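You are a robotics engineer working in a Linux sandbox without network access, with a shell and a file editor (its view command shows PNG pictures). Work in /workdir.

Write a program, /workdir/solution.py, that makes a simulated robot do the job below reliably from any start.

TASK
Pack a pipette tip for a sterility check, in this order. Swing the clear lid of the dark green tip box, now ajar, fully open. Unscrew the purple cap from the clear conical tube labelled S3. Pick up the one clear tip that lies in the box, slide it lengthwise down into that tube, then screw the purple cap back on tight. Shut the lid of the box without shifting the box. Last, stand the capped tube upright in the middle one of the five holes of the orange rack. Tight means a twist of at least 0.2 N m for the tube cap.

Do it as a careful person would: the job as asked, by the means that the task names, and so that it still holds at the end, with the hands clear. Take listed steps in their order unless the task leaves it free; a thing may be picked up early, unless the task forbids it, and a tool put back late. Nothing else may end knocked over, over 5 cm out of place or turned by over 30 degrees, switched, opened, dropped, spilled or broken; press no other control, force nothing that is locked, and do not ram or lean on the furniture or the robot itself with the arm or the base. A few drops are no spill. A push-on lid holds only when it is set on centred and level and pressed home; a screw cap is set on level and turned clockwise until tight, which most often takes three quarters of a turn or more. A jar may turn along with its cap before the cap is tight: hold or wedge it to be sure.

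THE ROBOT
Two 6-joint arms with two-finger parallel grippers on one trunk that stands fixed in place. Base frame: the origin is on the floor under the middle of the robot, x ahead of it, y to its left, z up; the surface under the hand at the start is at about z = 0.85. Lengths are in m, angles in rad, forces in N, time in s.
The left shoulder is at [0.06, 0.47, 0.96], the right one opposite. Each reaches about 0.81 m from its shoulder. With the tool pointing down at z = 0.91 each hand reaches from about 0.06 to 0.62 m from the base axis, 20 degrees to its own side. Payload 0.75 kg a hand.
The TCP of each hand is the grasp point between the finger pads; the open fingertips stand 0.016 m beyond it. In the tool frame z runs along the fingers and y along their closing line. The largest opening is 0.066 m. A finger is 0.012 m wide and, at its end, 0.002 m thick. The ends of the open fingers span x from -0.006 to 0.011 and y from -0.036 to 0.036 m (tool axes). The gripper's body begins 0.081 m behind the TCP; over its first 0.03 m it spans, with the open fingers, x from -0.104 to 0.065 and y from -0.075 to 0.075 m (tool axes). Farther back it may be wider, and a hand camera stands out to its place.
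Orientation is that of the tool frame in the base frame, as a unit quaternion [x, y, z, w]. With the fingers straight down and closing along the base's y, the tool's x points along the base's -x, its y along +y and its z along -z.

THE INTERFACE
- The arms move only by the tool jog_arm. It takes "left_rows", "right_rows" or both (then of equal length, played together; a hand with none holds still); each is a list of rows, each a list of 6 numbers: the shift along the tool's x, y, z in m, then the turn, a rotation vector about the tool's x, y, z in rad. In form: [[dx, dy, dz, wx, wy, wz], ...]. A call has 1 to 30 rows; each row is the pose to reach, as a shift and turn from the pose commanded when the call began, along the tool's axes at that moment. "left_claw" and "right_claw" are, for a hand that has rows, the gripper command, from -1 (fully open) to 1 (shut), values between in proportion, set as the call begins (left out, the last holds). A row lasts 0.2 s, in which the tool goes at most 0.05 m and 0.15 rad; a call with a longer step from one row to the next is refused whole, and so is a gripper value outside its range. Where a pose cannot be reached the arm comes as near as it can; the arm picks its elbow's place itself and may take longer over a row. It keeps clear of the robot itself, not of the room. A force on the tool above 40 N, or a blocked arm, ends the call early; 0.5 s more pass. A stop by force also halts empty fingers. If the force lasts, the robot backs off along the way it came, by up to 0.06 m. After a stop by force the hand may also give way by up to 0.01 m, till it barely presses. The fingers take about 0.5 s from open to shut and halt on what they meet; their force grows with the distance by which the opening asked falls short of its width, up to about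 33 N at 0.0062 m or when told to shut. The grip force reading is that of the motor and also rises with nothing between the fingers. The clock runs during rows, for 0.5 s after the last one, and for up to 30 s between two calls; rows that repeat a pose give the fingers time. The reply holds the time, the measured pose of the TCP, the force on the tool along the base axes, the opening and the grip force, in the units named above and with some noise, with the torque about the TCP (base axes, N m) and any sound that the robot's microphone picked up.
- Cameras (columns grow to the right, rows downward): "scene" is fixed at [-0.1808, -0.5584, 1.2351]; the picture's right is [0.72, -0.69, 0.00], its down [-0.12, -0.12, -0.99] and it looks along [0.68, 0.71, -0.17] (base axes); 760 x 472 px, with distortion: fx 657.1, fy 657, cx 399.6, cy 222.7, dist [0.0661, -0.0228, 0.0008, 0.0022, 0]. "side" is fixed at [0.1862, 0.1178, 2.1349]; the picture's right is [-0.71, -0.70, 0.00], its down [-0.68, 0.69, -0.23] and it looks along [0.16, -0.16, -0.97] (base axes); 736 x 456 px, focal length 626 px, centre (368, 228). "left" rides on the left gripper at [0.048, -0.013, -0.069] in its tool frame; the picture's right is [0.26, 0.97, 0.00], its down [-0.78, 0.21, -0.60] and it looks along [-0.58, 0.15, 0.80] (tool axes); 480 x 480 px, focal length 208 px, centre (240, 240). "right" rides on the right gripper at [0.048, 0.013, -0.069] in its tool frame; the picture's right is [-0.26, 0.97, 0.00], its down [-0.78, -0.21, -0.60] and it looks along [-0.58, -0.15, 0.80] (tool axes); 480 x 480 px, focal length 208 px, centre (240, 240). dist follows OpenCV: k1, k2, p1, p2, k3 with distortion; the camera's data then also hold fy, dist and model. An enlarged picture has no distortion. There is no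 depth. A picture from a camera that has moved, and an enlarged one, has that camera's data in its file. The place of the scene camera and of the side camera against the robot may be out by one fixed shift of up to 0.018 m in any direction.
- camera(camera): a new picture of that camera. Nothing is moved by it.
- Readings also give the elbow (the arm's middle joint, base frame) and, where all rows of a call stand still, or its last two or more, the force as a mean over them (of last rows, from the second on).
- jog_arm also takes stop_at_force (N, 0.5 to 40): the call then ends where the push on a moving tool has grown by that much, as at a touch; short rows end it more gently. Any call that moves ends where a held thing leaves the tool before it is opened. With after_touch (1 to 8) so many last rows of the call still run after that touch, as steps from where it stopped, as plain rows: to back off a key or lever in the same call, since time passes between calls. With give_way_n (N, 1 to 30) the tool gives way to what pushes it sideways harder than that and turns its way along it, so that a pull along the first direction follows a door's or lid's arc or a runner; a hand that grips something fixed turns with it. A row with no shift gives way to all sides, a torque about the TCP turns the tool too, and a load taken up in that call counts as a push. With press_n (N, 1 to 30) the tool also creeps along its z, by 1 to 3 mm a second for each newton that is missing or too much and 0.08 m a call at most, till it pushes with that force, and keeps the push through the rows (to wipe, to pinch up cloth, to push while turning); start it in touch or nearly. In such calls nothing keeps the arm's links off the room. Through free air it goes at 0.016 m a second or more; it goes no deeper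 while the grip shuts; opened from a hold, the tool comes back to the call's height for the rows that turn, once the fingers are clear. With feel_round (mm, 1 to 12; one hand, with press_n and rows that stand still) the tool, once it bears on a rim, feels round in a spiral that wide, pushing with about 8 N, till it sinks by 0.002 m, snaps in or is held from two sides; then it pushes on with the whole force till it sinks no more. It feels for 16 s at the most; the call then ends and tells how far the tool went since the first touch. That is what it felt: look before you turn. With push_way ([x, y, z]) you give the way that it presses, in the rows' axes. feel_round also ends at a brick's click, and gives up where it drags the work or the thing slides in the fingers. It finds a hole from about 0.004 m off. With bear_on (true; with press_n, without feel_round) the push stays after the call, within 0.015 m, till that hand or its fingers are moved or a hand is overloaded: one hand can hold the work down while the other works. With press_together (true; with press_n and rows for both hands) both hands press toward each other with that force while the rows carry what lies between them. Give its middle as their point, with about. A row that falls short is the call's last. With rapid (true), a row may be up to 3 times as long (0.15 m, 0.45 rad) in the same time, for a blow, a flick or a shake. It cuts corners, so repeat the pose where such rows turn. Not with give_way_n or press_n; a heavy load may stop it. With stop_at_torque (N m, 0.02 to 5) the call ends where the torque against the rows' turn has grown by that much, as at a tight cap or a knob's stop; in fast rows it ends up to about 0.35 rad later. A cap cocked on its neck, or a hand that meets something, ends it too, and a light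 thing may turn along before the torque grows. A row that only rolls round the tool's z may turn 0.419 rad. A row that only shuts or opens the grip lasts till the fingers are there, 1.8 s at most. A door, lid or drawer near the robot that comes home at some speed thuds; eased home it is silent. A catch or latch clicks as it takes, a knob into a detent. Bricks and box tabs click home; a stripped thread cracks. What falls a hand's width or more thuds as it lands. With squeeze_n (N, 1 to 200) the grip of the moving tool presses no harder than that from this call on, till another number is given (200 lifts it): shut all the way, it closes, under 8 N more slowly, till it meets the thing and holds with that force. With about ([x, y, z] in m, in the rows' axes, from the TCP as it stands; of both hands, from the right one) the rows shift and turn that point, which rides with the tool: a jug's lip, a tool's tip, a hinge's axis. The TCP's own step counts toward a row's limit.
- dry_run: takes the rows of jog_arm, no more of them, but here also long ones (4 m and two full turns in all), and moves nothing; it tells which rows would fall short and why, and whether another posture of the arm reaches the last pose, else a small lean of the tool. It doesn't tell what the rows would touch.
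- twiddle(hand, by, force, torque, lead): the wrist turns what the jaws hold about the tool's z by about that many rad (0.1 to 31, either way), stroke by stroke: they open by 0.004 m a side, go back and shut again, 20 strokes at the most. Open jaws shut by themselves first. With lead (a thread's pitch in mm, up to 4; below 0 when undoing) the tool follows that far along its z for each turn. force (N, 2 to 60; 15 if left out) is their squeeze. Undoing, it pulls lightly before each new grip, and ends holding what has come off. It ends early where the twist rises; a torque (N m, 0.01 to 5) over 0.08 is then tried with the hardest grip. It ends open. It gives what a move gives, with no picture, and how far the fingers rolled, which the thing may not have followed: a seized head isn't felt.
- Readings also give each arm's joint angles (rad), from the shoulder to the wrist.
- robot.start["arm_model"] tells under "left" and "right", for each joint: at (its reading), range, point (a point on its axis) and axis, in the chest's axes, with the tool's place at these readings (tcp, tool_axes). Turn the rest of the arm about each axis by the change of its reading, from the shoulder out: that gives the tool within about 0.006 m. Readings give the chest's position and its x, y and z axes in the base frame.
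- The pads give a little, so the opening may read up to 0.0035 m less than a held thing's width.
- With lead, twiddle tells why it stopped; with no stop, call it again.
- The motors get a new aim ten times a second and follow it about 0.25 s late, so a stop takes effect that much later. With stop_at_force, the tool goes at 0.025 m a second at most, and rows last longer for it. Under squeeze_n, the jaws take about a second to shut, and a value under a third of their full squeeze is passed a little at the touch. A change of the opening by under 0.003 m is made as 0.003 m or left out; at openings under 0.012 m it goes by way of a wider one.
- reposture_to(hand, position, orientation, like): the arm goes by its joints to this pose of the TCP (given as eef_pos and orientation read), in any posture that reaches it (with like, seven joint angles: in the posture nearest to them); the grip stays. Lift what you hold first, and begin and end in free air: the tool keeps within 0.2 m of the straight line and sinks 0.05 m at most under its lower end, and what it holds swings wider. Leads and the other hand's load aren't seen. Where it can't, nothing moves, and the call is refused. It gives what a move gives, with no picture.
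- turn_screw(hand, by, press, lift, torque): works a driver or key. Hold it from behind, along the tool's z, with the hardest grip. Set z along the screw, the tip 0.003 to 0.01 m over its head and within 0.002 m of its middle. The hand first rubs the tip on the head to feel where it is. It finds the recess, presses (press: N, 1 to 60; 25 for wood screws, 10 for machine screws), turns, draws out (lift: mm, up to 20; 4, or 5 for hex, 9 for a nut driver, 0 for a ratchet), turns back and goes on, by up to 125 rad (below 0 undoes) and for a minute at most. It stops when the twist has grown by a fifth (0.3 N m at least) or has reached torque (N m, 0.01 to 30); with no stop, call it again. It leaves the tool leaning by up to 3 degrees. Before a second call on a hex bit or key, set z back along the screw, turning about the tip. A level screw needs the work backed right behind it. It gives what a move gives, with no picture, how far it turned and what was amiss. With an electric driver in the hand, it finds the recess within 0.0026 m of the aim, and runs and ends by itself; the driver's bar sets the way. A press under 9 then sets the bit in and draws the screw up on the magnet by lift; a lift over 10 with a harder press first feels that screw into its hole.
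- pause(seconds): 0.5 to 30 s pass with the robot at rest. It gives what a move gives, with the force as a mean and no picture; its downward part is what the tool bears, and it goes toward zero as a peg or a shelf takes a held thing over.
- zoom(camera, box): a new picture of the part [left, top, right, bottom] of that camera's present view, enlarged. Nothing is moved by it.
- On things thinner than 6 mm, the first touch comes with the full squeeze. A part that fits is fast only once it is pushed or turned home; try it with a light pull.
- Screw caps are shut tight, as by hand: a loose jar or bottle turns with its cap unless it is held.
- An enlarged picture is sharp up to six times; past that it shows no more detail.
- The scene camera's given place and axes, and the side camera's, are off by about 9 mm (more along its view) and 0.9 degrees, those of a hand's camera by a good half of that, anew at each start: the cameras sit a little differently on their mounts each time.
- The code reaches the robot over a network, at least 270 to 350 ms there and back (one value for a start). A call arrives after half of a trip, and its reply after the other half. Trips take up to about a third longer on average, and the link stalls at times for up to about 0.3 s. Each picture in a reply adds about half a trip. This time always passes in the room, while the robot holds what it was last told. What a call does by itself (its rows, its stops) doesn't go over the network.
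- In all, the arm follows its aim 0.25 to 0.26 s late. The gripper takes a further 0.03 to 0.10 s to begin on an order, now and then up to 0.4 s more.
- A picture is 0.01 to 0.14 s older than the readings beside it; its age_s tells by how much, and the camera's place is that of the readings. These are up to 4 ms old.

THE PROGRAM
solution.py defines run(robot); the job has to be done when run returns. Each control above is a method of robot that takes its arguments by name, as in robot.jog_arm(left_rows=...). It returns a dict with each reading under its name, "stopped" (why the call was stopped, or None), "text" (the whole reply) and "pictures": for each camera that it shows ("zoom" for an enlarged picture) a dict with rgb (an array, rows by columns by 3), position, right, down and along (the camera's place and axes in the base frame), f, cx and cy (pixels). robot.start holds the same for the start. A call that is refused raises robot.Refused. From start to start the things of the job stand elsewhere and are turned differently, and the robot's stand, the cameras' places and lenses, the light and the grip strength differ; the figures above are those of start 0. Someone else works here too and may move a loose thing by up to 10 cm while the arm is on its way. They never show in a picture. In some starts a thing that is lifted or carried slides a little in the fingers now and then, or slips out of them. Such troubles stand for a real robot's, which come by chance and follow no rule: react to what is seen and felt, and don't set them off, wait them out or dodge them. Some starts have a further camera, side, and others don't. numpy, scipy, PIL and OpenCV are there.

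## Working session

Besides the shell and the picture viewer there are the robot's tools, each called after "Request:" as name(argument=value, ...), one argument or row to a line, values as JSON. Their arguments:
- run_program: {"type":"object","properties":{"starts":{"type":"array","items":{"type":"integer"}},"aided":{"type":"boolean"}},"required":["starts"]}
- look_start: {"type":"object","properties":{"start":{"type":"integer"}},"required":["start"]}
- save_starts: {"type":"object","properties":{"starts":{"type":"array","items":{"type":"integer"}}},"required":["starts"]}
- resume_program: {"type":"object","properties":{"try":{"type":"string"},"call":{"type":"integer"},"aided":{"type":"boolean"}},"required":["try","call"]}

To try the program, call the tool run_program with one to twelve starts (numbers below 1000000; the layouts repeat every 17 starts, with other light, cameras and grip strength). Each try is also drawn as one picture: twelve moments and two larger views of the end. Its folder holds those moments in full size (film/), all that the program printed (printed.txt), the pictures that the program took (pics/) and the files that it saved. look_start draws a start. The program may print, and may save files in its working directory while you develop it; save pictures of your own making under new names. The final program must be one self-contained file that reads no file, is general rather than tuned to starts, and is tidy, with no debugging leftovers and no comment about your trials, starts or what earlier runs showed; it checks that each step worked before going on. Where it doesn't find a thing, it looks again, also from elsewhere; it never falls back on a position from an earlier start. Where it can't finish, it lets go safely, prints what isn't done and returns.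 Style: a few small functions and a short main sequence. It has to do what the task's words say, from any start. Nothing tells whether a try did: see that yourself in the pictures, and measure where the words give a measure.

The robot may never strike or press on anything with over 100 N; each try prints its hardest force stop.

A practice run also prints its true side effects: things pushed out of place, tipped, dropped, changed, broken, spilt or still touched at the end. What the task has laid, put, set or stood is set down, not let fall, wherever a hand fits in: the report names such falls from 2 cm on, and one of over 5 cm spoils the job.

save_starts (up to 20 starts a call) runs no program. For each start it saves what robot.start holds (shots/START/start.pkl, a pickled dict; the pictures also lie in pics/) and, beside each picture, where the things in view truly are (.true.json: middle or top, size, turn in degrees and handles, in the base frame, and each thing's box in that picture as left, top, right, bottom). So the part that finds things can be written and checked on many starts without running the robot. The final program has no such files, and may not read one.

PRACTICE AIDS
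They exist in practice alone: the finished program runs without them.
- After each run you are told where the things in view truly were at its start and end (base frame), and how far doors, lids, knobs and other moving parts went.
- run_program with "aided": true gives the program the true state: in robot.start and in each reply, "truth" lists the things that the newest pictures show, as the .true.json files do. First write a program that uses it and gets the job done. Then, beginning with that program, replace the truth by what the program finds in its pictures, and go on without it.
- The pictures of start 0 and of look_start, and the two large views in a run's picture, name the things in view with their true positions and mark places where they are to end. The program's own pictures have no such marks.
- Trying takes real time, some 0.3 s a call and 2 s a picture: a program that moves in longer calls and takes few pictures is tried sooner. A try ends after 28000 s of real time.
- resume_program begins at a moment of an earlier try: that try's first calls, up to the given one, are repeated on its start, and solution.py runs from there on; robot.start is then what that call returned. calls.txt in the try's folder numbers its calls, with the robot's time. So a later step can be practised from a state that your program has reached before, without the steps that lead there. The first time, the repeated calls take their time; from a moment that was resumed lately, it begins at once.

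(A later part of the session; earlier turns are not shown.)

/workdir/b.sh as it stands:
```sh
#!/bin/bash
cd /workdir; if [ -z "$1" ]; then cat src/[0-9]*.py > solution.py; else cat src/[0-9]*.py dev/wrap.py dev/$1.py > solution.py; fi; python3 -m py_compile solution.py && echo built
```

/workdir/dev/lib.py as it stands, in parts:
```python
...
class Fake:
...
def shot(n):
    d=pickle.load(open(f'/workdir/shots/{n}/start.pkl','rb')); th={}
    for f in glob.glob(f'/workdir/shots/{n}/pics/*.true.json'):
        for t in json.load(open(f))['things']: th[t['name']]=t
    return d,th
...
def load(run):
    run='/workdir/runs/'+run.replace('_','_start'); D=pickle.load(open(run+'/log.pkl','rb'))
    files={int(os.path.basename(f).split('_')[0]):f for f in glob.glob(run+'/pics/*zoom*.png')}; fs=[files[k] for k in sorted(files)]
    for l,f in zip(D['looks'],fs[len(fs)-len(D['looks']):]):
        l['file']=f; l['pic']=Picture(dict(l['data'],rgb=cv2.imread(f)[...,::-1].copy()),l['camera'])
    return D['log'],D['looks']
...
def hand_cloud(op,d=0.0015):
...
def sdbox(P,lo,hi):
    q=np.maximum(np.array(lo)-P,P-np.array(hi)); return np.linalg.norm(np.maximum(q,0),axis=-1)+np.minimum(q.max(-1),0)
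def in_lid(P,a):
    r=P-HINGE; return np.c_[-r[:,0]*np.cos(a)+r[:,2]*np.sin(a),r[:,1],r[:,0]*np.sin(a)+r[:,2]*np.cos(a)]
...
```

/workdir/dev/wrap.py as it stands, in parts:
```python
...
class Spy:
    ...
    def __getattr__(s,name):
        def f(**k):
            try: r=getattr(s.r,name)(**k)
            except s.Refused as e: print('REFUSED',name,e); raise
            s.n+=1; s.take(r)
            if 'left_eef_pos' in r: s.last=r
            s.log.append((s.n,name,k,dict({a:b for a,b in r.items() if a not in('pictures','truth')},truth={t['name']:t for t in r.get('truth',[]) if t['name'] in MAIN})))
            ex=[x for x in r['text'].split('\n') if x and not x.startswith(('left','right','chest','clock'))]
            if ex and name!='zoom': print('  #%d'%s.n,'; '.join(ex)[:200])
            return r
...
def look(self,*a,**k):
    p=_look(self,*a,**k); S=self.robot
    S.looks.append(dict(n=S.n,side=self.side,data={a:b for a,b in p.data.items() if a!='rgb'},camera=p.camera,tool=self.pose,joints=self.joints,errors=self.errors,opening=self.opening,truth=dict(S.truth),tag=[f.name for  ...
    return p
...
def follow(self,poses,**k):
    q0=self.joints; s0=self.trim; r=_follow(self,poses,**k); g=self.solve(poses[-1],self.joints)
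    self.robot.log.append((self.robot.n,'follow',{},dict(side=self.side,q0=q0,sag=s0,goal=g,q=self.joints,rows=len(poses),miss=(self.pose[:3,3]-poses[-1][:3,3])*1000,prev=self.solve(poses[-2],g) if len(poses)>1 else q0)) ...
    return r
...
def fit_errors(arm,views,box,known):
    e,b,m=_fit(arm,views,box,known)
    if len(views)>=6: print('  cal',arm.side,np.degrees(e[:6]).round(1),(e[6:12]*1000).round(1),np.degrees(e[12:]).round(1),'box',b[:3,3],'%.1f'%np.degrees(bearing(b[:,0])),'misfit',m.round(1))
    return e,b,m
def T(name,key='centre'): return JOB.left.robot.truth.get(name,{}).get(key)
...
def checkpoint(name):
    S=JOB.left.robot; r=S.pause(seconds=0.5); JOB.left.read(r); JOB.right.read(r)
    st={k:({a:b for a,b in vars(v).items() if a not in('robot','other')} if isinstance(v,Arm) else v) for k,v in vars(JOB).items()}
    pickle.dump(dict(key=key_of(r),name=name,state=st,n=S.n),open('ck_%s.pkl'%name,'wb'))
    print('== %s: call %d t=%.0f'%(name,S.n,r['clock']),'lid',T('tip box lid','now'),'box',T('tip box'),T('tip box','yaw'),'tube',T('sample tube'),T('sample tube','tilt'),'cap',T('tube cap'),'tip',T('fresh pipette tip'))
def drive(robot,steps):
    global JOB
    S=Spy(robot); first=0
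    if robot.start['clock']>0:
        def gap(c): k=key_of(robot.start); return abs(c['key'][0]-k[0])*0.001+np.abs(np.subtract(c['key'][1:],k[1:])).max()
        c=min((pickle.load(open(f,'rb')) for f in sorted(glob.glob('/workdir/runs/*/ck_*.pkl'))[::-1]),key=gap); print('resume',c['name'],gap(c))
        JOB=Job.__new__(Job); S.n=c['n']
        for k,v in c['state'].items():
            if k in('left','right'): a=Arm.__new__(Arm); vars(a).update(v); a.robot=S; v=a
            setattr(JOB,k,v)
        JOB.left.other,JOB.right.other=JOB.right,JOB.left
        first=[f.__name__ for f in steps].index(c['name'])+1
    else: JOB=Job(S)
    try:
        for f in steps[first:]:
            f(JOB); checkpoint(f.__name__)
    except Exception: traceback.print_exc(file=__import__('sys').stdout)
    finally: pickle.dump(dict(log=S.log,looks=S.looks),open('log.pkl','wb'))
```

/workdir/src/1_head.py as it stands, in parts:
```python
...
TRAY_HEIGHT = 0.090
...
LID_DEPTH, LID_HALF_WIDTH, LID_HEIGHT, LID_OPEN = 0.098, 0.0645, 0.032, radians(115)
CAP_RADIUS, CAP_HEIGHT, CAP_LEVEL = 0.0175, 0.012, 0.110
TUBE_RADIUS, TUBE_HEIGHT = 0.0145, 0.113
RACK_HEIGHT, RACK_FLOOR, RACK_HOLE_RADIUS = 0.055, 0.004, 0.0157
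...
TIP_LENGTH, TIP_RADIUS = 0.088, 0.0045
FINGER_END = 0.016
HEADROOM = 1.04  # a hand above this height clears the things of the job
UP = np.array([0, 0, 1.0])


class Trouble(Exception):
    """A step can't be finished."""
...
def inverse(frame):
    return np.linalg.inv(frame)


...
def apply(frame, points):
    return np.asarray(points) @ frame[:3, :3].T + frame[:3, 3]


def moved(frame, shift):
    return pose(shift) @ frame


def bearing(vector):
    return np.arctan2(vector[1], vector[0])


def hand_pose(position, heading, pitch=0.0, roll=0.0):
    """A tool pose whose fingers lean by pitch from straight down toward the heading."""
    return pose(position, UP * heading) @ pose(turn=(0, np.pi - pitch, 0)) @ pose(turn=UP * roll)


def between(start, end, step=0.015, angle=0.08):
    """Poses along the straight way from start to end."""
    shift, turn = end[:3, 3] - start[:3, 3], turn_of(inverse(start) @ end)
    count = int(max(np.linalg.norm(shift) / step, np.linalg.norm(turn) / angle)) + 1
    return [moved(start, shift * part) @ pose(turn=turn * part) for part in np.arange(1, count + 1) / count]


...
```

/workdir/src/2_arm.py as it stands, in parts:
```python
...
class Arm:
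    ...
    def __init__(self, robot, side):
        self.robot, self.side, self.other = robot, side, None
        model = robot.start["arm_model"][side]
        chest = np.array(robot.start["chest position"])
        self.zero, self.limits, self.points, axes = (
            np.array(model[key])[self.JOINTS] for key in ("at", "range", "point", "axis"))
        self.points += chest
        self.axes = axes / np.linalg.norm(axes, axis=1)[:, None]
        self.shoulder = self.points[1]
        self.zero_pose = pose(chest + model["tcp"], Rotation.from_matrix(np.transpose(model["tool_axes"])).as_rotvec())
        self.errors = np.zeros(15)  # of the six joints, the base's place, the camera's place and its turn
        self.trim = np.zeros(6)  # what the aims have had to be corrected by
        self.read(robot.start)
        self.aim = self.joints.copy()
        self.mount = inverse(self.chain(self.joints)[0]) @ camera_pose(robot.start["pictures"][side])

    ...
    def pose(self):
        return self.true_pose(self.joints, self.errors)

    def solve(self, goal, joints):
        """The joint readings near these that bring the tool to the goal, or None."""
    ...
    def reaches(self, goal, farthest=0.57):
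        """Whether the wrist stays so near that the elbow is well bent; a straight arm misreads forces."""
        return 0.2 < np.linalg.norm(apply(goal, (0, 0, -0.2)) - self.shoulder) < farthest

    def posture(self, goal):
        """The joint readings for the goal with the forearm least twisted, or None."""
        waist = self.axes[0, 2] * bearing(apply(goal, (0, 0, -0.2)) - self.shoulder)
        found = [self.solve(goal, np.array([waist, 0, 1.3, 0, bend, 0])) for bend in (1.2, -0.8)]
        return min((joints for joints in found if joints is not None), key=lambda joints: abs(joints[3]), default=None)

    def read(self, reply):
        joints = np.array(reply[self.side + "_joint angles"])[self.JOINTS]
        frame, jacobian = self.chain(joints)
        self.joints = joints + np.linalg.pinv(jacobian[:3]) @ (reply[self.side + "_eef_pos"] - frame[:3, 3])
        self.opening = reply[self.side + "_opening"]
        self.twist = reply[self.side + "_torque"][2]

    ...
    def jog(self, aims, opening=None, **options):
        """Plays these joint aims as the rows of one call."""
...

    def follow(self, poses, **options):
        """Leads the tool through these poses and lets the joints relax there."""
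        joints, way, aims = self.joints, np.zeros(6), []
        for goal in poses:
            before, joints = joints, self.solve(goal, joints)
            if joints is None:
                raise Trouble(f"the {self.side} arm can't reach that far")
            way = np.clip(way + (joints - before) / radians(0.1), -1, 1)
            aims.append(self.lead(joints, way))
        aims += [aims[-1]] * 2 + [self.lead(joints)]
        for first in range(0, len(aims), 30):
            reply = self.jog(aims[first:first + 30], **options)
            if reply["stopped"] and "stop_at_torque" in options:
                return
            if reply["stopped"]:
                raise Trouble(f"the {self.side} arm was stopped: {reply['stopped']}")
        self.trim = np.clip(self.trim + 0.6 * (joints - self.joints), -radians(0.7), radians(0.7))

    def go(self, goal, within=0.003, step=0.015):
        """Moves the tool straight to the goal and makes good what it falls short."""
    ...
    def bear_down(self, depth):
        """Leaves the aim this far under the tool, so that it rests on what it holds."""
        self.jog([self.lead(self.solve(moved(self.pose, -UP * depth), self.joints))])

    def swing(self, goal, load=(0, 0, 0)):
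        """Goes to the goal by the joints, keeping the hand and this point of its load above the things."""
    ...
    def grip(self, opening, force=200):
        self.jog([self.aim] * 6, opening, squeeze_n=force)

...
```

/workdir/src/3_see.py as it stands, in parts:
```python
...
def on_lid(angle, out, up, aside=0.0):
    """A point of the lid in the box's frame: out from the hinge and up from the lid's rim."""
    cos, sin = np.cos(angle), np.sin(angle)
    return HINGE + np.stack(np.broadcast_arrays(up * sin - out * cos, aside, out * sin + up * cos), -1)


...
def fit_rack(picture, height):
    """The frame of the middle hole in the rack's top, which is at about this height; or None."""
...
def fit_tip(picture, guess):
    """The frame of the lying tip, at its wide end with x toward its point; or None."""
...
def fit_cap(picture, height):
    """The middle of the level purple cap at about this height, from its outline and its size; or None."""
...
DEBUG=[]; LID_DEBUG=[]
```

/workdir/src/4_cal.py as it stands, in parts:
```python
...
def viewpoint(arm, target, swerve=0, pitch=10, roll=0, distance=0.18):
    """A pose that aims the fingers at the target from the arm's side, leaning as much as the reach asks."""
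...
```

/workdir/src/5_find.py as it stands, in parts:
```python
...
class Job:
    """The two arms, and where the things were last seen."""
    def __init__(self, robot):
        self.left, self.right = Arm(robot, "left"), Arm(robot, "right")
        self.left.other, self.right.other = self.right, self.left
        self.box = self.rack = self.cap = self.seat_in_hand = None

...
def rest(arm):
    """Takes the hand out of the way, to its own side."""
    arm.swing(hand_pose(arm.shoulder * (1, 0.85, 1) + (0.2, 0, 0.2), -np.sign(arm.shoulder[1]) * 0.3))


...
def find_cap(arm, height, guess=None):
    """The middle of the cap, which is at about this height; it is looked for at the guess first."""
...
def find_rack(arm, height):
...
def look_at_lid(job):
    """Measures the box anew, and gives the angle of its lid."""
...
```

View /workdir/v/a.png

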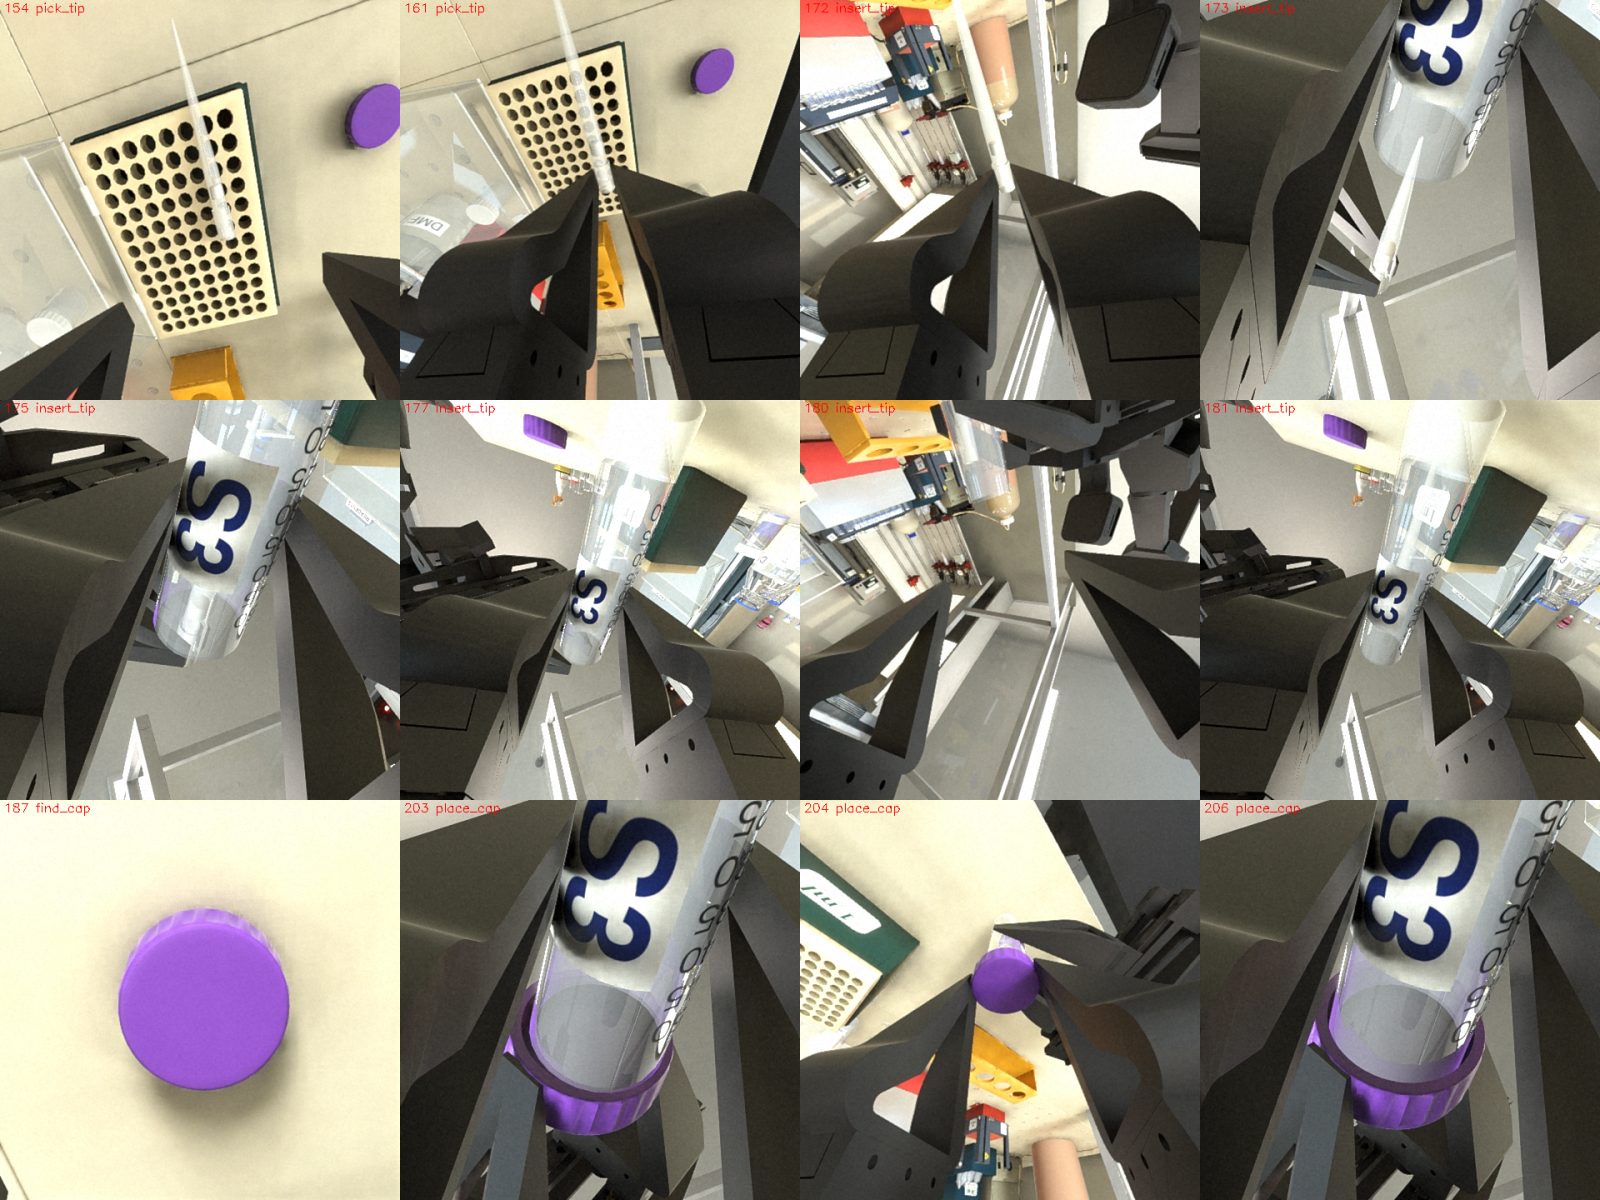

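```bash
cd /workdir; mkdir -p old; mv src/6_job.py src/6_zcap.py src/7_rack.py old/
cat > src/6_lid.py <<'E'
# ---------------------------------------------------------------- the lid

def opening_way(job, angle):
    """The rim of the lid rides up on the flank of the fingers; then they push the inside of its top."""
    tube = apply(inverse(job.box), job.cap)
    pitch = radians(50 if tube[0] < 0 and abs(tube[1]) < 0.065 else 60)
    hand = hand_pose((0, 0, 0), 0, pitch)
    lift = [moved(hand, on_lid(a, 0.097, 0)) @ pose((0.0075, 0, -0.004))
            for a in np.linspace(min(angle, radians(75)), radians(80), 9)]
    push = [moved(hand, on_lid(a, 0.065, 0.031)) @ pose((0.003, 0, -FINGER_END)) for a in np.radians([103, 109, 115, 116])]
    entry = lift[0] @ pose((0.007, 0, 0))
    way = [entry @ pose((0, 0, -0.035)), entry, *lift, *push, push[-1] @ pose((0.004, 0, -0.07))]
    return [job.box @ step for step in way], 0.034


def drawing_way(job, angle):
    """The open fingers straddle the side of the lid, and the far one draws it forward."""
    angles = np.linspace(angle, radians(50), 12)
    sweep = on_lid(angles, np.interp(np.degrees(angles), (85, 115), (0.082, 0.068)),
                   LID_HEIGHT + np.interp(np.degrees(angles), (50, 115), (0.004, 0.009)), np.linspace(-0.047, -0.053, 12))
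    entry = sweep[0] + (0.018, 0, 0)
    return [job.box @ hand_pose(point, radians(72), radians(70)) @ pose((-0.003, 0.033, -FINGER_END))
            for point in (entry + UP * 0.06, entry, *sweep, sweep[-1] + (0.005, 0, 0.05))], 0.066


def pressing_way(job, angle):
    """The shut fingers come from the side and press the top of the lid down."""
    angles = np.linspace(angle, 0, 10)
    lead = np.interp(np.degrees(angles), (0, 20, 60, 90), (0.002, 0.007, 0.016, 0.021))
    sweep = on_lid(angles, 0.085, LID_HEIGHT + lead, np.interp(angles, (0, 0.7), (-0.035, -0.05)))
    entry = on_lid(angle, 0.085, LID_HEIGHT + lead[0] + 0.015, -0.05)
    for heading, pitch in np.radians([(65, 60), (62, 65), (60, 70), (55, 72)]):
        way = [job.box @ hand_pose(point, heading, pitch) @ pose((-0.003, 0, -FINGER_END))
               for point in (entry + UP * 0.03, entry, *sweep, sweep[-1] + UP * 0.05)]
        if all(job.right.reaches(step) for step in way):
            break
    return way, 0


def push_lid(arm, way, opening):
    """Takes the hand over the way's first pose to its second, along it, and away to its last."""
    arm.grip(opening)
    arm.swing(moved(way[0], UP * 0.015))
    arm.go(way[0])
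    arm.go(way[1], 0.002, 0.01)
    arm.follow([step for start, end in zip(way[1:-2], way[2:-1]) for step in between(start, end, 0.006)])
    arm.go(way[-1], 0.02)
    arm.grip(0.066)


def open_lid(job):
    for _ in range(4):
        angle = look_at_lid(job)
        if angle > LID_OPEN - radians(5):
            return rest(job.right)
        push_lid(job.right, *opening_way(job, angle))
    raise Trouble("the lid doesn't open")


def shut_lid(job):
    for _ in range(5):
        angle = look_at_lid(job)
        if angle < radians(5):
            return rest(job.right)
        push_lid(job.right, *(drawing_way if angle > radians(72) else pressing_way)(job, angle))
    raise Trouble("the lid doesn't shut")


E
cat > src/7_tube.py <<'E'
# ---------------------------------------------------------------- taking hold and letting go

def hold(arm, width, name, force=200):
    arm.source = arm.pose
    arm.grip(0, force)
    check_hold(arm, width, name)


def check_hold(arm, width, name):
    if not -0.0055 < arm.opening - width < 0.003:
        raise Trouble(f"the {arm.side} hand hasn't got {name}")


def let_go(arm, back=UP * 0.06):
    """Opens the fingers and draws them back by this shift."""
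    arm.grip(arm.opening + 0.018)
    arm.source = None
    arm.go(moved(arm.pose, back), 0.02)
    arm.grip(0.066)


def over_cap(arm, cap, lean, heading=None):
    """The pose in which the fingertips hold the cap."""
    heading = bearing(cap - arm.shoulder) if heading is None else heading
    return hand_pose(cap, heading, lean) @ pose((-0.003 * (lean > 0), 0, -0.011 + 0.004 * np.sin(lean)))


def least_lean(arm, places):
    """The least lean at which the hand reaches the cap at all these places."""
    for lean in np.radians(np.arange(0, 60, 3)):
        if all(arm.reaches(over_cap(arm, place, lean)) for place in places):
            return lean
    raise Trouble(f"the tube is out of the {arm.side} arm's reach")


def take_cap(job, arm, grasp_at):
    """Grips the cap in the pose that grasp_at gives for its place; gives how far the hand is off that pose."""
    guess = job.cap
    arm.swing(moved(grasp_at(guess), UP * 0.06))
    job.cap = find_cap(arm, guess[2], guess)
    if np.linalg.norm(job.cap - guess) > 0.025:
        raise Trouble("the cap isn't where it was")
    arm.grip(0.05)
    arm.go(moved(grasp_at(job.cap), UP * 0.022), 0.0025)
    arm.go(grasp_at(job.cap), 0.0016, 0.008)
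    hold(arm, 2 * CAP_RADIUS, "the cap")
    offset = inverse(grasp_at(job.cap)) @ arm.pose
    offset[1, 3] = 0
    return offset


# ---------------------------------------------------------------- the tube

def work_place(job):
    """The place before the box that is nearest to the tube, and where both hands can work on it."""
    near = apply(inverse(job.box), job.cap)
    x = near[0] if -0.155 < near[0] < -0.09 else -0.13
    for y in np.arange(max(near[1], 0.04), -0.1, -0.005):
        place = apply(job.box, (x, y, near[2]))
        if job.right.reaches(hand_pose(place + UP * 0.05, 0)):
            return place
    raise Trouble("there is no place for the tube that both hands reach")


def carry_tube(job, hand_at, corners):
    """Takes the tube, which the left hand holds by its cap, through these places of the cap."""
    for corner in corners:
        job.left.follow(between(job.left.pose, hand_at(corner), 0.01))
        check_hold(job.left, 2 * CAP_RADIUS, "the tube")


def bring_tube_near(job):
    arm, place = job.left, work_place(job)
    if np.linalg.norm(place - job.cap) < 0.008:
        return
    lean = least_lean(arm, [job.cap + UP * 0.06, place + UP * 0.06])
    offset = take_cap(job, arm, lambda cap: over_cap(arm, cap, lean))
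    place[2] = job.cap[2]

    def hand_at(cap):
        return over_cap(arm, cap, lean) @ offset

    carry_tube(job, hand_at, np.array([job.cap, (place[0], *job.cap[1:]), place]) + UP * 0.012)
    arm.go(hand_at(place + UP * 0.006), 0.002, 0.004)
    arm.go(hand_at(place - UP * 0.001), 0.003, 0.002)
    let_go(arm)
    job.cap = find_cap(arm, place[2], place)


def hold_tube(job):
    """The left hand takes the standing tube from the side."""
    def grasp_at(cap):
        return hand_pose(cap - UP * 0.035, bearing(cap - arm.shoulder), radians(87)) @ pose((0, 0, -0.005))

    bring_tube_near(job)
    arm, guess = job.left, job.cap
    arm.swing(moved(grasp_at(guess) @ pose((0, 0, -0.07)), UP * 0.02))
    job.cap = find_cap(arm, guess[2], guess)
    if np.linalg.norm(job.cap - guess) > 0.015:
        raise Trouble("the tube isn't where it was")
    arm.grip(0.055)
    arm.go(grasp_at(job.cap) @ pose((0, 0, -0.035)), 0.0025)
    arm.go(grasp_at(job.cap), 0.0016, 0.008)
    hold(arm, 2 * TUBE_RADIUS, "the tube")
    arm.bear_down(0.005)


def release_tube(job):
    arm = job.left
    arm.follow(between(arm.pose, moved(arm.pose, UP * (arm.source[2, 3] - arm.pose[2, 3] - 0.001)), 0.002))
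    job.cap = job.seat
    let_go(arm, arm.pose[:3, 2] * -0.06)
    rest(arm)


def stand_tube_in_rack(job):
    arm, height = job.left, job.bench + RACK_HEIGHT
    arm.swing(viewpoint(arm, apply(job.box, (0.03, 0.22, -0.035)), 0, 10, 0, 0.2))
    rack = find_rack(arm, height)
    above = rack[:3, 3] + UP * (CAP_LEVEL + 0.012)
    lean = least_lean(arm, [job.cap + UP * 0.06, above])
    offset = take_cap(job, arm, lambda cap: over_cap(arm, cap, lean))

    def hand_at(cap):
        return over_cap(arm, cap, lean) @ offset

    corner = np.array([job.cap[0], above[1], job.cap[2] + 0.012])
    carry_tube(job, hand_at, [job.cap + UP * 0.012, corner, (*corner[:2], above[2]), above])
    rack = fit_rack(arm.look(rack[:3, 3], 0.12), height)
    cap = fit_cap(arm.look(above, 0.04), above[2])
    print("rack again", None if rack is None else rack[:3, 3] + UP * (CAP_LEVEL + 0.012) - above, DEBUG[-2:], None if cap is None else cap - apply(arm.pose @ inverse(hand_at(above)), above))
    arm.go(hand_at(above - UP * 0.008), 0.0012, 0.004)
    arm.look(above - UP * 0.12, 0.04)
    arm.follow(between(arm.pose, hand_at(above - UP * 0.024), 0.002))
    arm.go(hand_at(above - UP * (0.013 + RACK_HEIGHT - RACK_FLOOR)), 0.003, 0.005)
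    let_go(arm)
    job.cap = find_cap(arm, job.bench + CAP_LEVEL, above - UP * 0.063)
    if np.linalg.norm(job.cap - (above - UP * 0.063)) > 0.008:
        raise Trouble("the tube doesn't stand in the middle hole")
    rest(arm)


# ---------------------------------------------------------------- the cap

def upright_on(job, cap, heading):
    """The pose of the upright right hand on the cap, at this heading from that of its arm."""
    return over_cap(job.right, cap, 0, bearing(cap - job.right.shoulder) + heading)


def regrip_cap(job, heading, height):
    job.right.grip(0.046)
    job.right.go(upright_on(job, job.seat + UP * height, heading), 0.002)
    hold(job.right, 2 * CAP_RADIUS, "the cap")


def turn_cap(arm, angle, rise):
    """Turns the upright hand counter-clockwise and raises it."""
    arm.follow(between(arm.pose, moved(arm.pose, UP * rise) @ pose(turn=-UP * angle), angle=0.13))


def unscrew_cap(job):
    arm = job.right
    take_cap(job, arm, lambda cap: upright_on(job, cap, -STROKE))
    job.seat_in_hand = apply(inverse(job.left.pose), job.cap)
    for stroke in range(3):
        if stroke:
            regrip_cap(job, -STROKE, 0.002 * stroke)
        for _ in range(4):
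            turn_cap(arm, STROKE / 4, 0.0004)
    seat = job.seat
    arm.grip(0, 8)
    arm.follow(between(arm.pose, moved(arm.pose, UP * 0.02), 0.003))
    if job.seat[2] > seat[2] + 0.006 or arm.pose[2, 3] < arm.source[2, 3] + 0.012:
        raise Trouble("the cap doesn't come off")
    check_hold(arm, 2 * CAP_RADIUS, "the cap")
    lay_cap_down(job)


def lay_cap_down(job):
    arm = job.right
    place = apply(job.box, (-0.135, apply(inverse(job.box), job.seat)[1] - 0.14, CAP_HEIGHT / 2 - TRAY_HEIGHT))
    goal = over_cap(arm, place, 0, bearing(job.box[:, 0]))
    arm.grip(0)
    arm.go(moved(goal, UP * 0.135), 0.01)
    arm.go(moved(goal, UP * 0.015))
    arm.look()
    arm.go(goal, 0.002, 0.004)
    let_go(arm)
    job.cap = find_cap(arm, place[2], place)
    arm.go(moved(goal, UP * 0.16), 0.02)


def set_cap_on_tube(job):
    arm = job.right
    offset = take_cap(job, arm, lambda cap: over_cap(arm, cap, 0, bearing(job.box[:, 0])))
    arm.go(moved(arm.pose, UP * 0.135), 0.01)
    check_hold(arm, 2 * CAP_RADIUS, "the cap")
    arm.go(upright_on(job, job.seat + UP * 0.025, 0) @ offset)
    check_hold(arm, 2 * CAP_RADIUS, "the cap")
    target = job.seat + UP * 0.025
    cap = fit_cap(arm.look(target, 0.04), target[2])
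    print("cap in hand", None if cap is None else cap - apply(arm.pose @ inverse(upright_on(job, target, 0) @ offset), target))
    arm.go(upright_on(job, job.seat + UP * 0.015, 0) @ offset, 0.0013)
    job.left.look(job.seat, 0.04)
    arm.follow(between(arm.pose, upright_on(job, job.seat, 0) @ offset, 0.003))


def screw_cap_on(job):
    arm = job.right
    set_cap_on_tube(job)
    for part in range(25):
        if part and part % 5 == 0:
            regrip_cap(job, 0, max(0.004 - 0.00036 * part, 0))
        turn_cap(arm, -STROKE / 5, -0.0015 if part < 5 else -0.0005)
        print(round((arm.twist - job.left.twist) / 2, 2), end=" ")
        if (arm.twist - job.left.twist) / 2 > TIGHT:
            break
    else:
        raise Trouble("the cap doesn't get tight")
    if part < 6:
        raise Trouble("the cap sits askew")
    let_go(arm)
    rest(arm)


# ---------------------------------------------------------------- the tip

def over_tip(arm, tip):
    """The pose in which the fingertips stand on both sides of the tip's wide end, just clear of the ground."""
    point = apply(tip, (0.009, 0, 0))
    for lean in np.radians(np.arange(0, 40, 2)):
        hand = hand_pose(point, bearing(point - arm.shoulder), lean)
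        hand = hand @ pose(turn=UP * bearing(tip[:3, 0] @ hand[:3, :3]))
        depth = TIP_RADIUS - 0.0008 - abs(hand[2, :2]) @ (0.005, 0.009)
        grasp = hand @ pose((-0.003, 0, depth - FINGER_END))
        if arm.reaches(grasp):
            return grasp
    raise Trouble("the tip is out of reach")


def pick_tip(job):
    """Gives the tip's frame in that of the right hand."""
    arm = job.right
    tip = job.box @ pose((-0.02, 0, TIP_RADIUS), -UP * np.pi / 2)
    arm.swing(over_tip(arm, tip) @ pose((0, 0, -0.08)))
    guess = apply(tip, (TIP_LENGTH / 2, 0, 0))
    tip = fit_tip(arm.look(guess, 0.08), guess)
    if tip is None:
        raise Trouble("the tip isn't to be seen")
    grasp = over_tip(arm, tip)
    arm.grip(0.018)
    arm.go(grasp @ pose((0, 0, -0.015)), 0.002)
    arm.go(grasp, 0.0012, 0.005)
    hold(arm, 2 * TIP_RADIUS, "the tip", 12)
    held = inverse(arm.pose) @ tip
    arm.go(arm.pose @ pose((0, 0, -0.04)), 0.01, 0.008)
    check_hold(arm, 2 * TIP_RADIUS, "the tip")
    return pose(held[:3, 3] * (1, 0, 1), (0, np.arctan2(-held[2, 0], held[0, 0]), 0))


def pack_tip(job):
    arm, held = job.right, pick_tip(job)

    def with_point_at(height):
        end = job.seat + UP * (0.003 + height + TIP_LENGTH)
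        return hand_pose(end, bearing(end - arm.shoulder), np.pi / 2) @ inverse(held)

    job.held = held
    arm.swing(with_point_at(0.03), apply(held, (TIP_LENGTH, 0, 0)))
    arm.go(with_point_at(0.02), 0.002)
    check_hold(arm, 2 * TIP_RADIUS, "the tip")
    job.left.look(job.seat + UP * 0.06, 0.06)
    arm.go(with_point_at(0.026 - TIP_LENGTH), 0.0025, 0.008)
    check_hold(arm, 2 * TIP_RADIUS, "the tip")
    let_go(arm, UP * 0.02 - arm.pose[:3, 2] * 0.05)


E
cat > src/8_main.py <<'E'
# ---------------------------------------------------------------- the job

def back_off(arm):
    """Sets down what the hand still holds where it came from, and takes the hand away."""
    if arm.source is not None and arm.opening > 0.003:
        if np.linalg.norm(arm.pose[:2, 3] - arm.source[:2, 3]) > 0.01:
            arm.follow(between(arm.pose, moved(arm.pose, UP * 0.05)))
            arm.swing(moved(arm.source, UP * 0.06), (0, 0, 0.1))
        arm.follow(between(arm.pose, arm.source, 0.005))
    let_go(arm, UP * 0.04 - arm.pose[:3, 2] * 0.03)
    rest(arm)


def attempt(job, step, side):
    """Whether the step gets done in a few tries."""
    for _ in range(4):
        try:
            step(job)
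            return True
        except (Trouble, job.robot.Refused) as trouble:
            print(f"{step.__name__}: {trouble}")
            back_off(getattr(job, side))
    return False


STEPS = [(survey, "right"), (open_lid, "right"), (hold_tube, "left"), (unscrew_cap, "right"), (pack_tip, "right"),
         (screw_cap_on, "right"), (release_tube, "left"), (shut_lid, "right"), (stand_tube_in_rack, "left")]


def run(robot):
    job = Job(robot)
    for step, side in STEPS:
        if not attempt(job, step, side):
            return
E
python3 - <<'E'
import re
p='/workdir/src/1_head.py'; s=open(p).read()
s=s.replace("FINGER_END = 0.016\n","FINGER_END = 0.016\nSTROKE = radians(160)  # how far the hand turns the cap with one grip\nTIGHT = 0.25  # N m\n"); open(p,'w').write(s)
p='/workdir/src/2_arm.py'; s=open(p).read()
s=s.replace("""        self.read(robot.start)
        self.aim""","""        self.source = None  # the pose in which the fingers took what they hold
        self.read(robot.start)
        self.aim""")
s=s.replace("""            if reply["stopped"] and "stop_at_torque" in options:
                return
""","").replace("def follow(self, poses, **options):","def follow(self, poses):").replace("reply = self.jog(aims[first:first + 30], **options)","reply = self.jog(aims[first:first + 30])")
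open(p,'w').write(s)
p='/workdir/src/5_find.py'; s=open(p).read()
s=s.replace("""        self.left, self.right = Arm""","""        self.robot, self.left, self.right = robot, Arm""").replace("self.box = self.rack = self.cap","self.box = self.cap")
open(p,'w').write(s)
p='/workdir/dev/wrap.py'; s=open(p).read()
s=s.replace("""if x and not x.startswith(('left','right','chest','clock'))]""","""if x and not x.startswith(('left','right','chest','clock'))]; ex=[x for x in ex if 'joints allow' not in x]""")
s=s.replace("""ex=[x for x in r['text'].split('\\n') if""","""ex=[x.strip() for x in r['text'].replace(';','\\n').split('\\n') if""")
s=s.replace("job={k:v for k,v in vars(JOB).items() if not isinstance(v,Arm)}","job={k:v for k,v in vars(JOB).items() if not isinstance(v,(Arm,Spy))},other=self.other.pose")
s=s.replace("for k,v in vars(JOB).items()}\n    pickle","for k,v in vars(JOB).items() if k!='robot'}\n    pickle")
s=s.replace("JOB=Job.__new__(Job); S.n=c['n']","JOB=Job.__new__(Job); JOB.robot=S; S.n=c['n']")
s=s.replace("first=[f.__name__ for f in steps].index","first=[f.__name__ for f,_ in steps].index")
s=s.replace("""        for f in steps[first:]:
            f(JOB); checkpoint(f.__name__)""","""        for f,side in steps[first:]:
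            if not attempt(JOB,f,side): print('GAVE UP',f.__name__); break
            checkpoint(f.__name__)""")
s=s.replace("""    print('== %s: call %d t=%.0f'%(name,S.n,r['clock']),'lid',T('tip box lid','now'),'box',T('tip box'),T('tip box','yaw'),'tube',T('sample tube'),T('sample tube','tilt'),'cap',T('tube cap'),'tip',T('fresh pipette tip'))""",
"""    print('==%s #%d'%(name,S.n))""")
s=s.replace("if len(views)>=6: print('  cal',arm.side,np.degrees(e[:6]).round(1),(e[6:12]*1000).round(1),np.degrees(e[12:]).round(1),'box',b[:3,3],'%.1f'%np.degrees(bearing(b[:,0])),'misfit',m.round(1))","if len(views)>=6 and m.max()>1.5: print('  cal',arm.side,m.round(1))")
open(p,'w').write(s)
E
grep -n "allow" runs/013_start2/calls.txt | head -2; python3 - <<'E'
import pickle
D=pickle.load(open('/workdir/runs/013_start2/log.pkl','rb'))
for n,name,k,r in D['log']:
    if n in(249,279) and name!='follow': print(repr(r['text']))
E
```

```text
"clock: 470.7\nleft_eef_pos: [0.2934, -0.0307, 0.9366]\nleft_orientation: [0.364, 0.612, -0.373, 0.595]\nleft_ft_force: [0.7, -0.5, -1.7]\nleft_torque: [-0.32, -0.27, 0.08]\nleft_opening: 0.0239\nleft_gripper_force: 27.9\nleft_joint angles: [1.157, 0.497, 0.0, 2.093, 0.073, -1.004, -0.016]\nleft_elbow: [0.139, 0.291, 1.1949]\nright_eef_pos: [0.2853, -0.0356, 0.9753]\nright_orientation: [-0.136, 0.991, 0.005, -0.016]\nright_ft_force: [2.7, 3.9, 1.0]\nright_torque: [-0.28, 0.28, -0.23]\nright_opening: 0.0334\nright_gripper_force: 17.5\nright_joint angles: [1.079, 0.485, 0.0, 1.162, 0.033, 1.506, 0.805]\nright_elbow: [0.1511, -0.3, 1.198]\nright joints allow a turn about the tool's z of: [2.269, -3.84]\nchest position: [0.0001, 0.0, 0.9599]\nchest axes: [[1.0, 0.0, 0.0], [0.0, 1.0, 0.0], [0.0, 0.0, 1.0]]\nstopped in row 3 (right hand): the torque grew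 by the amount asked; the commanded pose is now the measured one"
"clock: 533.0\nleft_eef_pos: [0.2477, 0.3978, 1.1612]\nleft_orientation: [0.141, 0.99, -0.016, 0.013]\nleft_ft_force: [-1.6, -0.4, 1.3]\nleft_torque: [-0.02, -0.09, 0.03]\nleft_opening: 0.0655\nleft_gripper_force: 0.0\nleft_joint angles: [0.34, -0.478, 0.0, 1.686, 0.028, 1.906, 0.066]\nleft_elbow: [-0.0211, 0.4988, 1.2541]\nright_eef_pos: [0.3856, -0.1958, 0.9808]\nright_orientation: [-0.442, 0.735, 0.288, 0.427]\nright_ft_force: [-0.4, 0.7, 0.0]\nright_torque: [-0.03, -0.02, -0.09]\nright_opening: 0.0\nright_gripper_force: 23.7\nright_joint angles: [0.428, -0.058, 0.0, 2.306, 1.663, 0.614, -2.016]\nright_elbow: [0.0978, -0.452, 1.2631]\nright joints allow a turn about the tool's z of: [5.061, -1.047]\nchest position: [0.0001, 0.0, 0.9599]\nchest axes: [[1.0, 0.0, 0.0001], [0.0, 1.0, 0.0], [-0.0001, 0.0, 1.0]]\nheard: click"
```

```bash
cd /workdir; cat > dev/t9.py <<'E'
exec(open('/workdir/dev/lib.py').read())
def shell(P,a):
    q=in_lid(P,a); outer=sdbox(q,(0,-0.0645,0),(0.098,0.0645,0.032)); inner=sdbox(q,(0.0015,-0.063,-0.01),(0.0965,0.063,0.0305))
    return np.minimum(np.maximum(outer,-inner),sdbox(q,(0.0965,-0.012,-0.013),(0.0995,0.012,0.002)))
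d,th=shot(14); job=Job(Fake(d)); A=job.right
for bx in((0.42,-0.2),(0.42,-0.15),(0.52,-0.05)):
  job.box=pose((*bx,0.94))
  for f,a in((drawing_way,LID_OPEN),(drawing_way,radians(80)),(pressing_way,radians(70)),(pressing_way,radians(50))):
    way,op=f(job,a); C=hand_cloud(op); out=[]; q=A.posture(way[0]); qs=[q]; low=1; far=-1
    for s,e in zip(way,way[1:]):
      for g in between(s,e,0.002):
        P=apply(inverse(job.box)@g,C); q=A.solve(g,q); qs.append(q); low=min(low,P[:,2].min()); far=max(far,P[P[:,1]<-0.2][:,0].max(initial=-1))
        while shell(P,a).min()<0.0003 and a>-0.2: a-=0.005
      out.append('%.0f/%.0f'%(np.degrees(a),shell(P,a).min()*1000))
    print(f.__name__,'reach %.3f low %.3f far %.3f'%(max(np.linalg.norm(apply(g,(0,0,-0.2))-job.right.shoulder) for g in way),low,far),np.degrees(np.min(qs,0)).round(),np.degrees(np.max(qs,0)).round()); 
    if bx[1]==-0.15: print(' '.join(out))
print(np.degrees(A.limits).round().T)
E
python3 dev/t9.py
```

```text
drawing_way reach 0.429 low 0.004 far 0.076 [   6.   -6.  101.   80.   59. -122.] [   7.   20.  127.   87.   61. -108.]
drawing_way reach 0.408 low 0.046 far 0.033 [   7.   -6.  107.   78.   59. -120.] [   7.    9.  127.   86.   61. -103.]
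pressing_way reach 0.423 low 0.013 far 0.039 [   8.  -13.  103.   65.   41. -118.] [ 15.   6. 136.  88.  53. -89.]
pressing_way reach 0.390 low 0.013 far -0.000 [   9.  -13.  111.   65.   41. -118.] [ 15.  -1. 136.  88.  52. -90.]
drawing_way reach 0.436 low 0.004 far 0.076 [  13.   -5.   99.   82.   51. -121.] [  16.   21.  125.   92.   54. -106.]
115/5 112/1 107/0 103/0 98/1 93/1 87/1 80/1 74/1 68/0 61/1 55/1 49/1 49/40
drawing_way reach 0.416 low 0.046 far 0.033 [  14.   -5.  105.   79.   51. -119.] [  16.   10.  125.   92.   54. -101.]
80/4 80/1 77/1 75/1 72/0 69/0 66/0 63/1 60/0 57/1 54/1 51/1 48/1 48/40
pressing_way reach 0.432 low 0.013 far 0.039 [  16.   -9.  100.   64.   33. -118.] [ 25.   8. 133.  94.  47. -84.]
70/12 70/1 63/0 55/0 47/0 39/0 31/1 23/1 15/0 6/0 -2/0 -2/50
pressing_way reach 0.400 low 0.013 far -0.000 [  18.   -9.  109.   65.   33. -118.] [ 25.   1. 133.  94.  45. -85.]
50/13 50/0 44/0 39/1 33/0 28/0 22/1 16/1 10/0 4/0 -2/0 -2/50
drawing_way reach 0.555 low 0.004 far 0.076 [  21.   18.   58.   71.   43. -107.] [ 25.  43.  95.  87.  51. -84.]
drawing_way reach 0.532 low 0.046 far 0.033 [  23.   18.   69.   70.   43. -107.] [ 25.  32.  95.  87.  49. -83.]
pressing_way reach 0.547 low 0.013 far 0.039 [  24.   14.   62.   51.   28. -100.] [ 32.  32. 102.  83.  47. -64.]
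pressing_way reach 0.515 low 0.013 far -0.000 [  26.   14.   75.   54.   28. -100.] [ 32.  24. 102.  83.  43. -67.]
[[-175. -104.    2. -175. -105. -175.]
 [ 175.   70.  178.  175.  126.  175.]]
```

```bash
cd /workdir; sed -i 's/entry = sweep\[0\] + (0.018, 0, 0)/entry = sweep[0] + (0.025, 0, 0)/' src/6_lid.py; echo 'def run(robot): drive(robot,STEPS)' > dev/x5.py; ./b.sh x5; python3 -m pyflakes solution.py 2>/dev/null | head
```

```text
built
```

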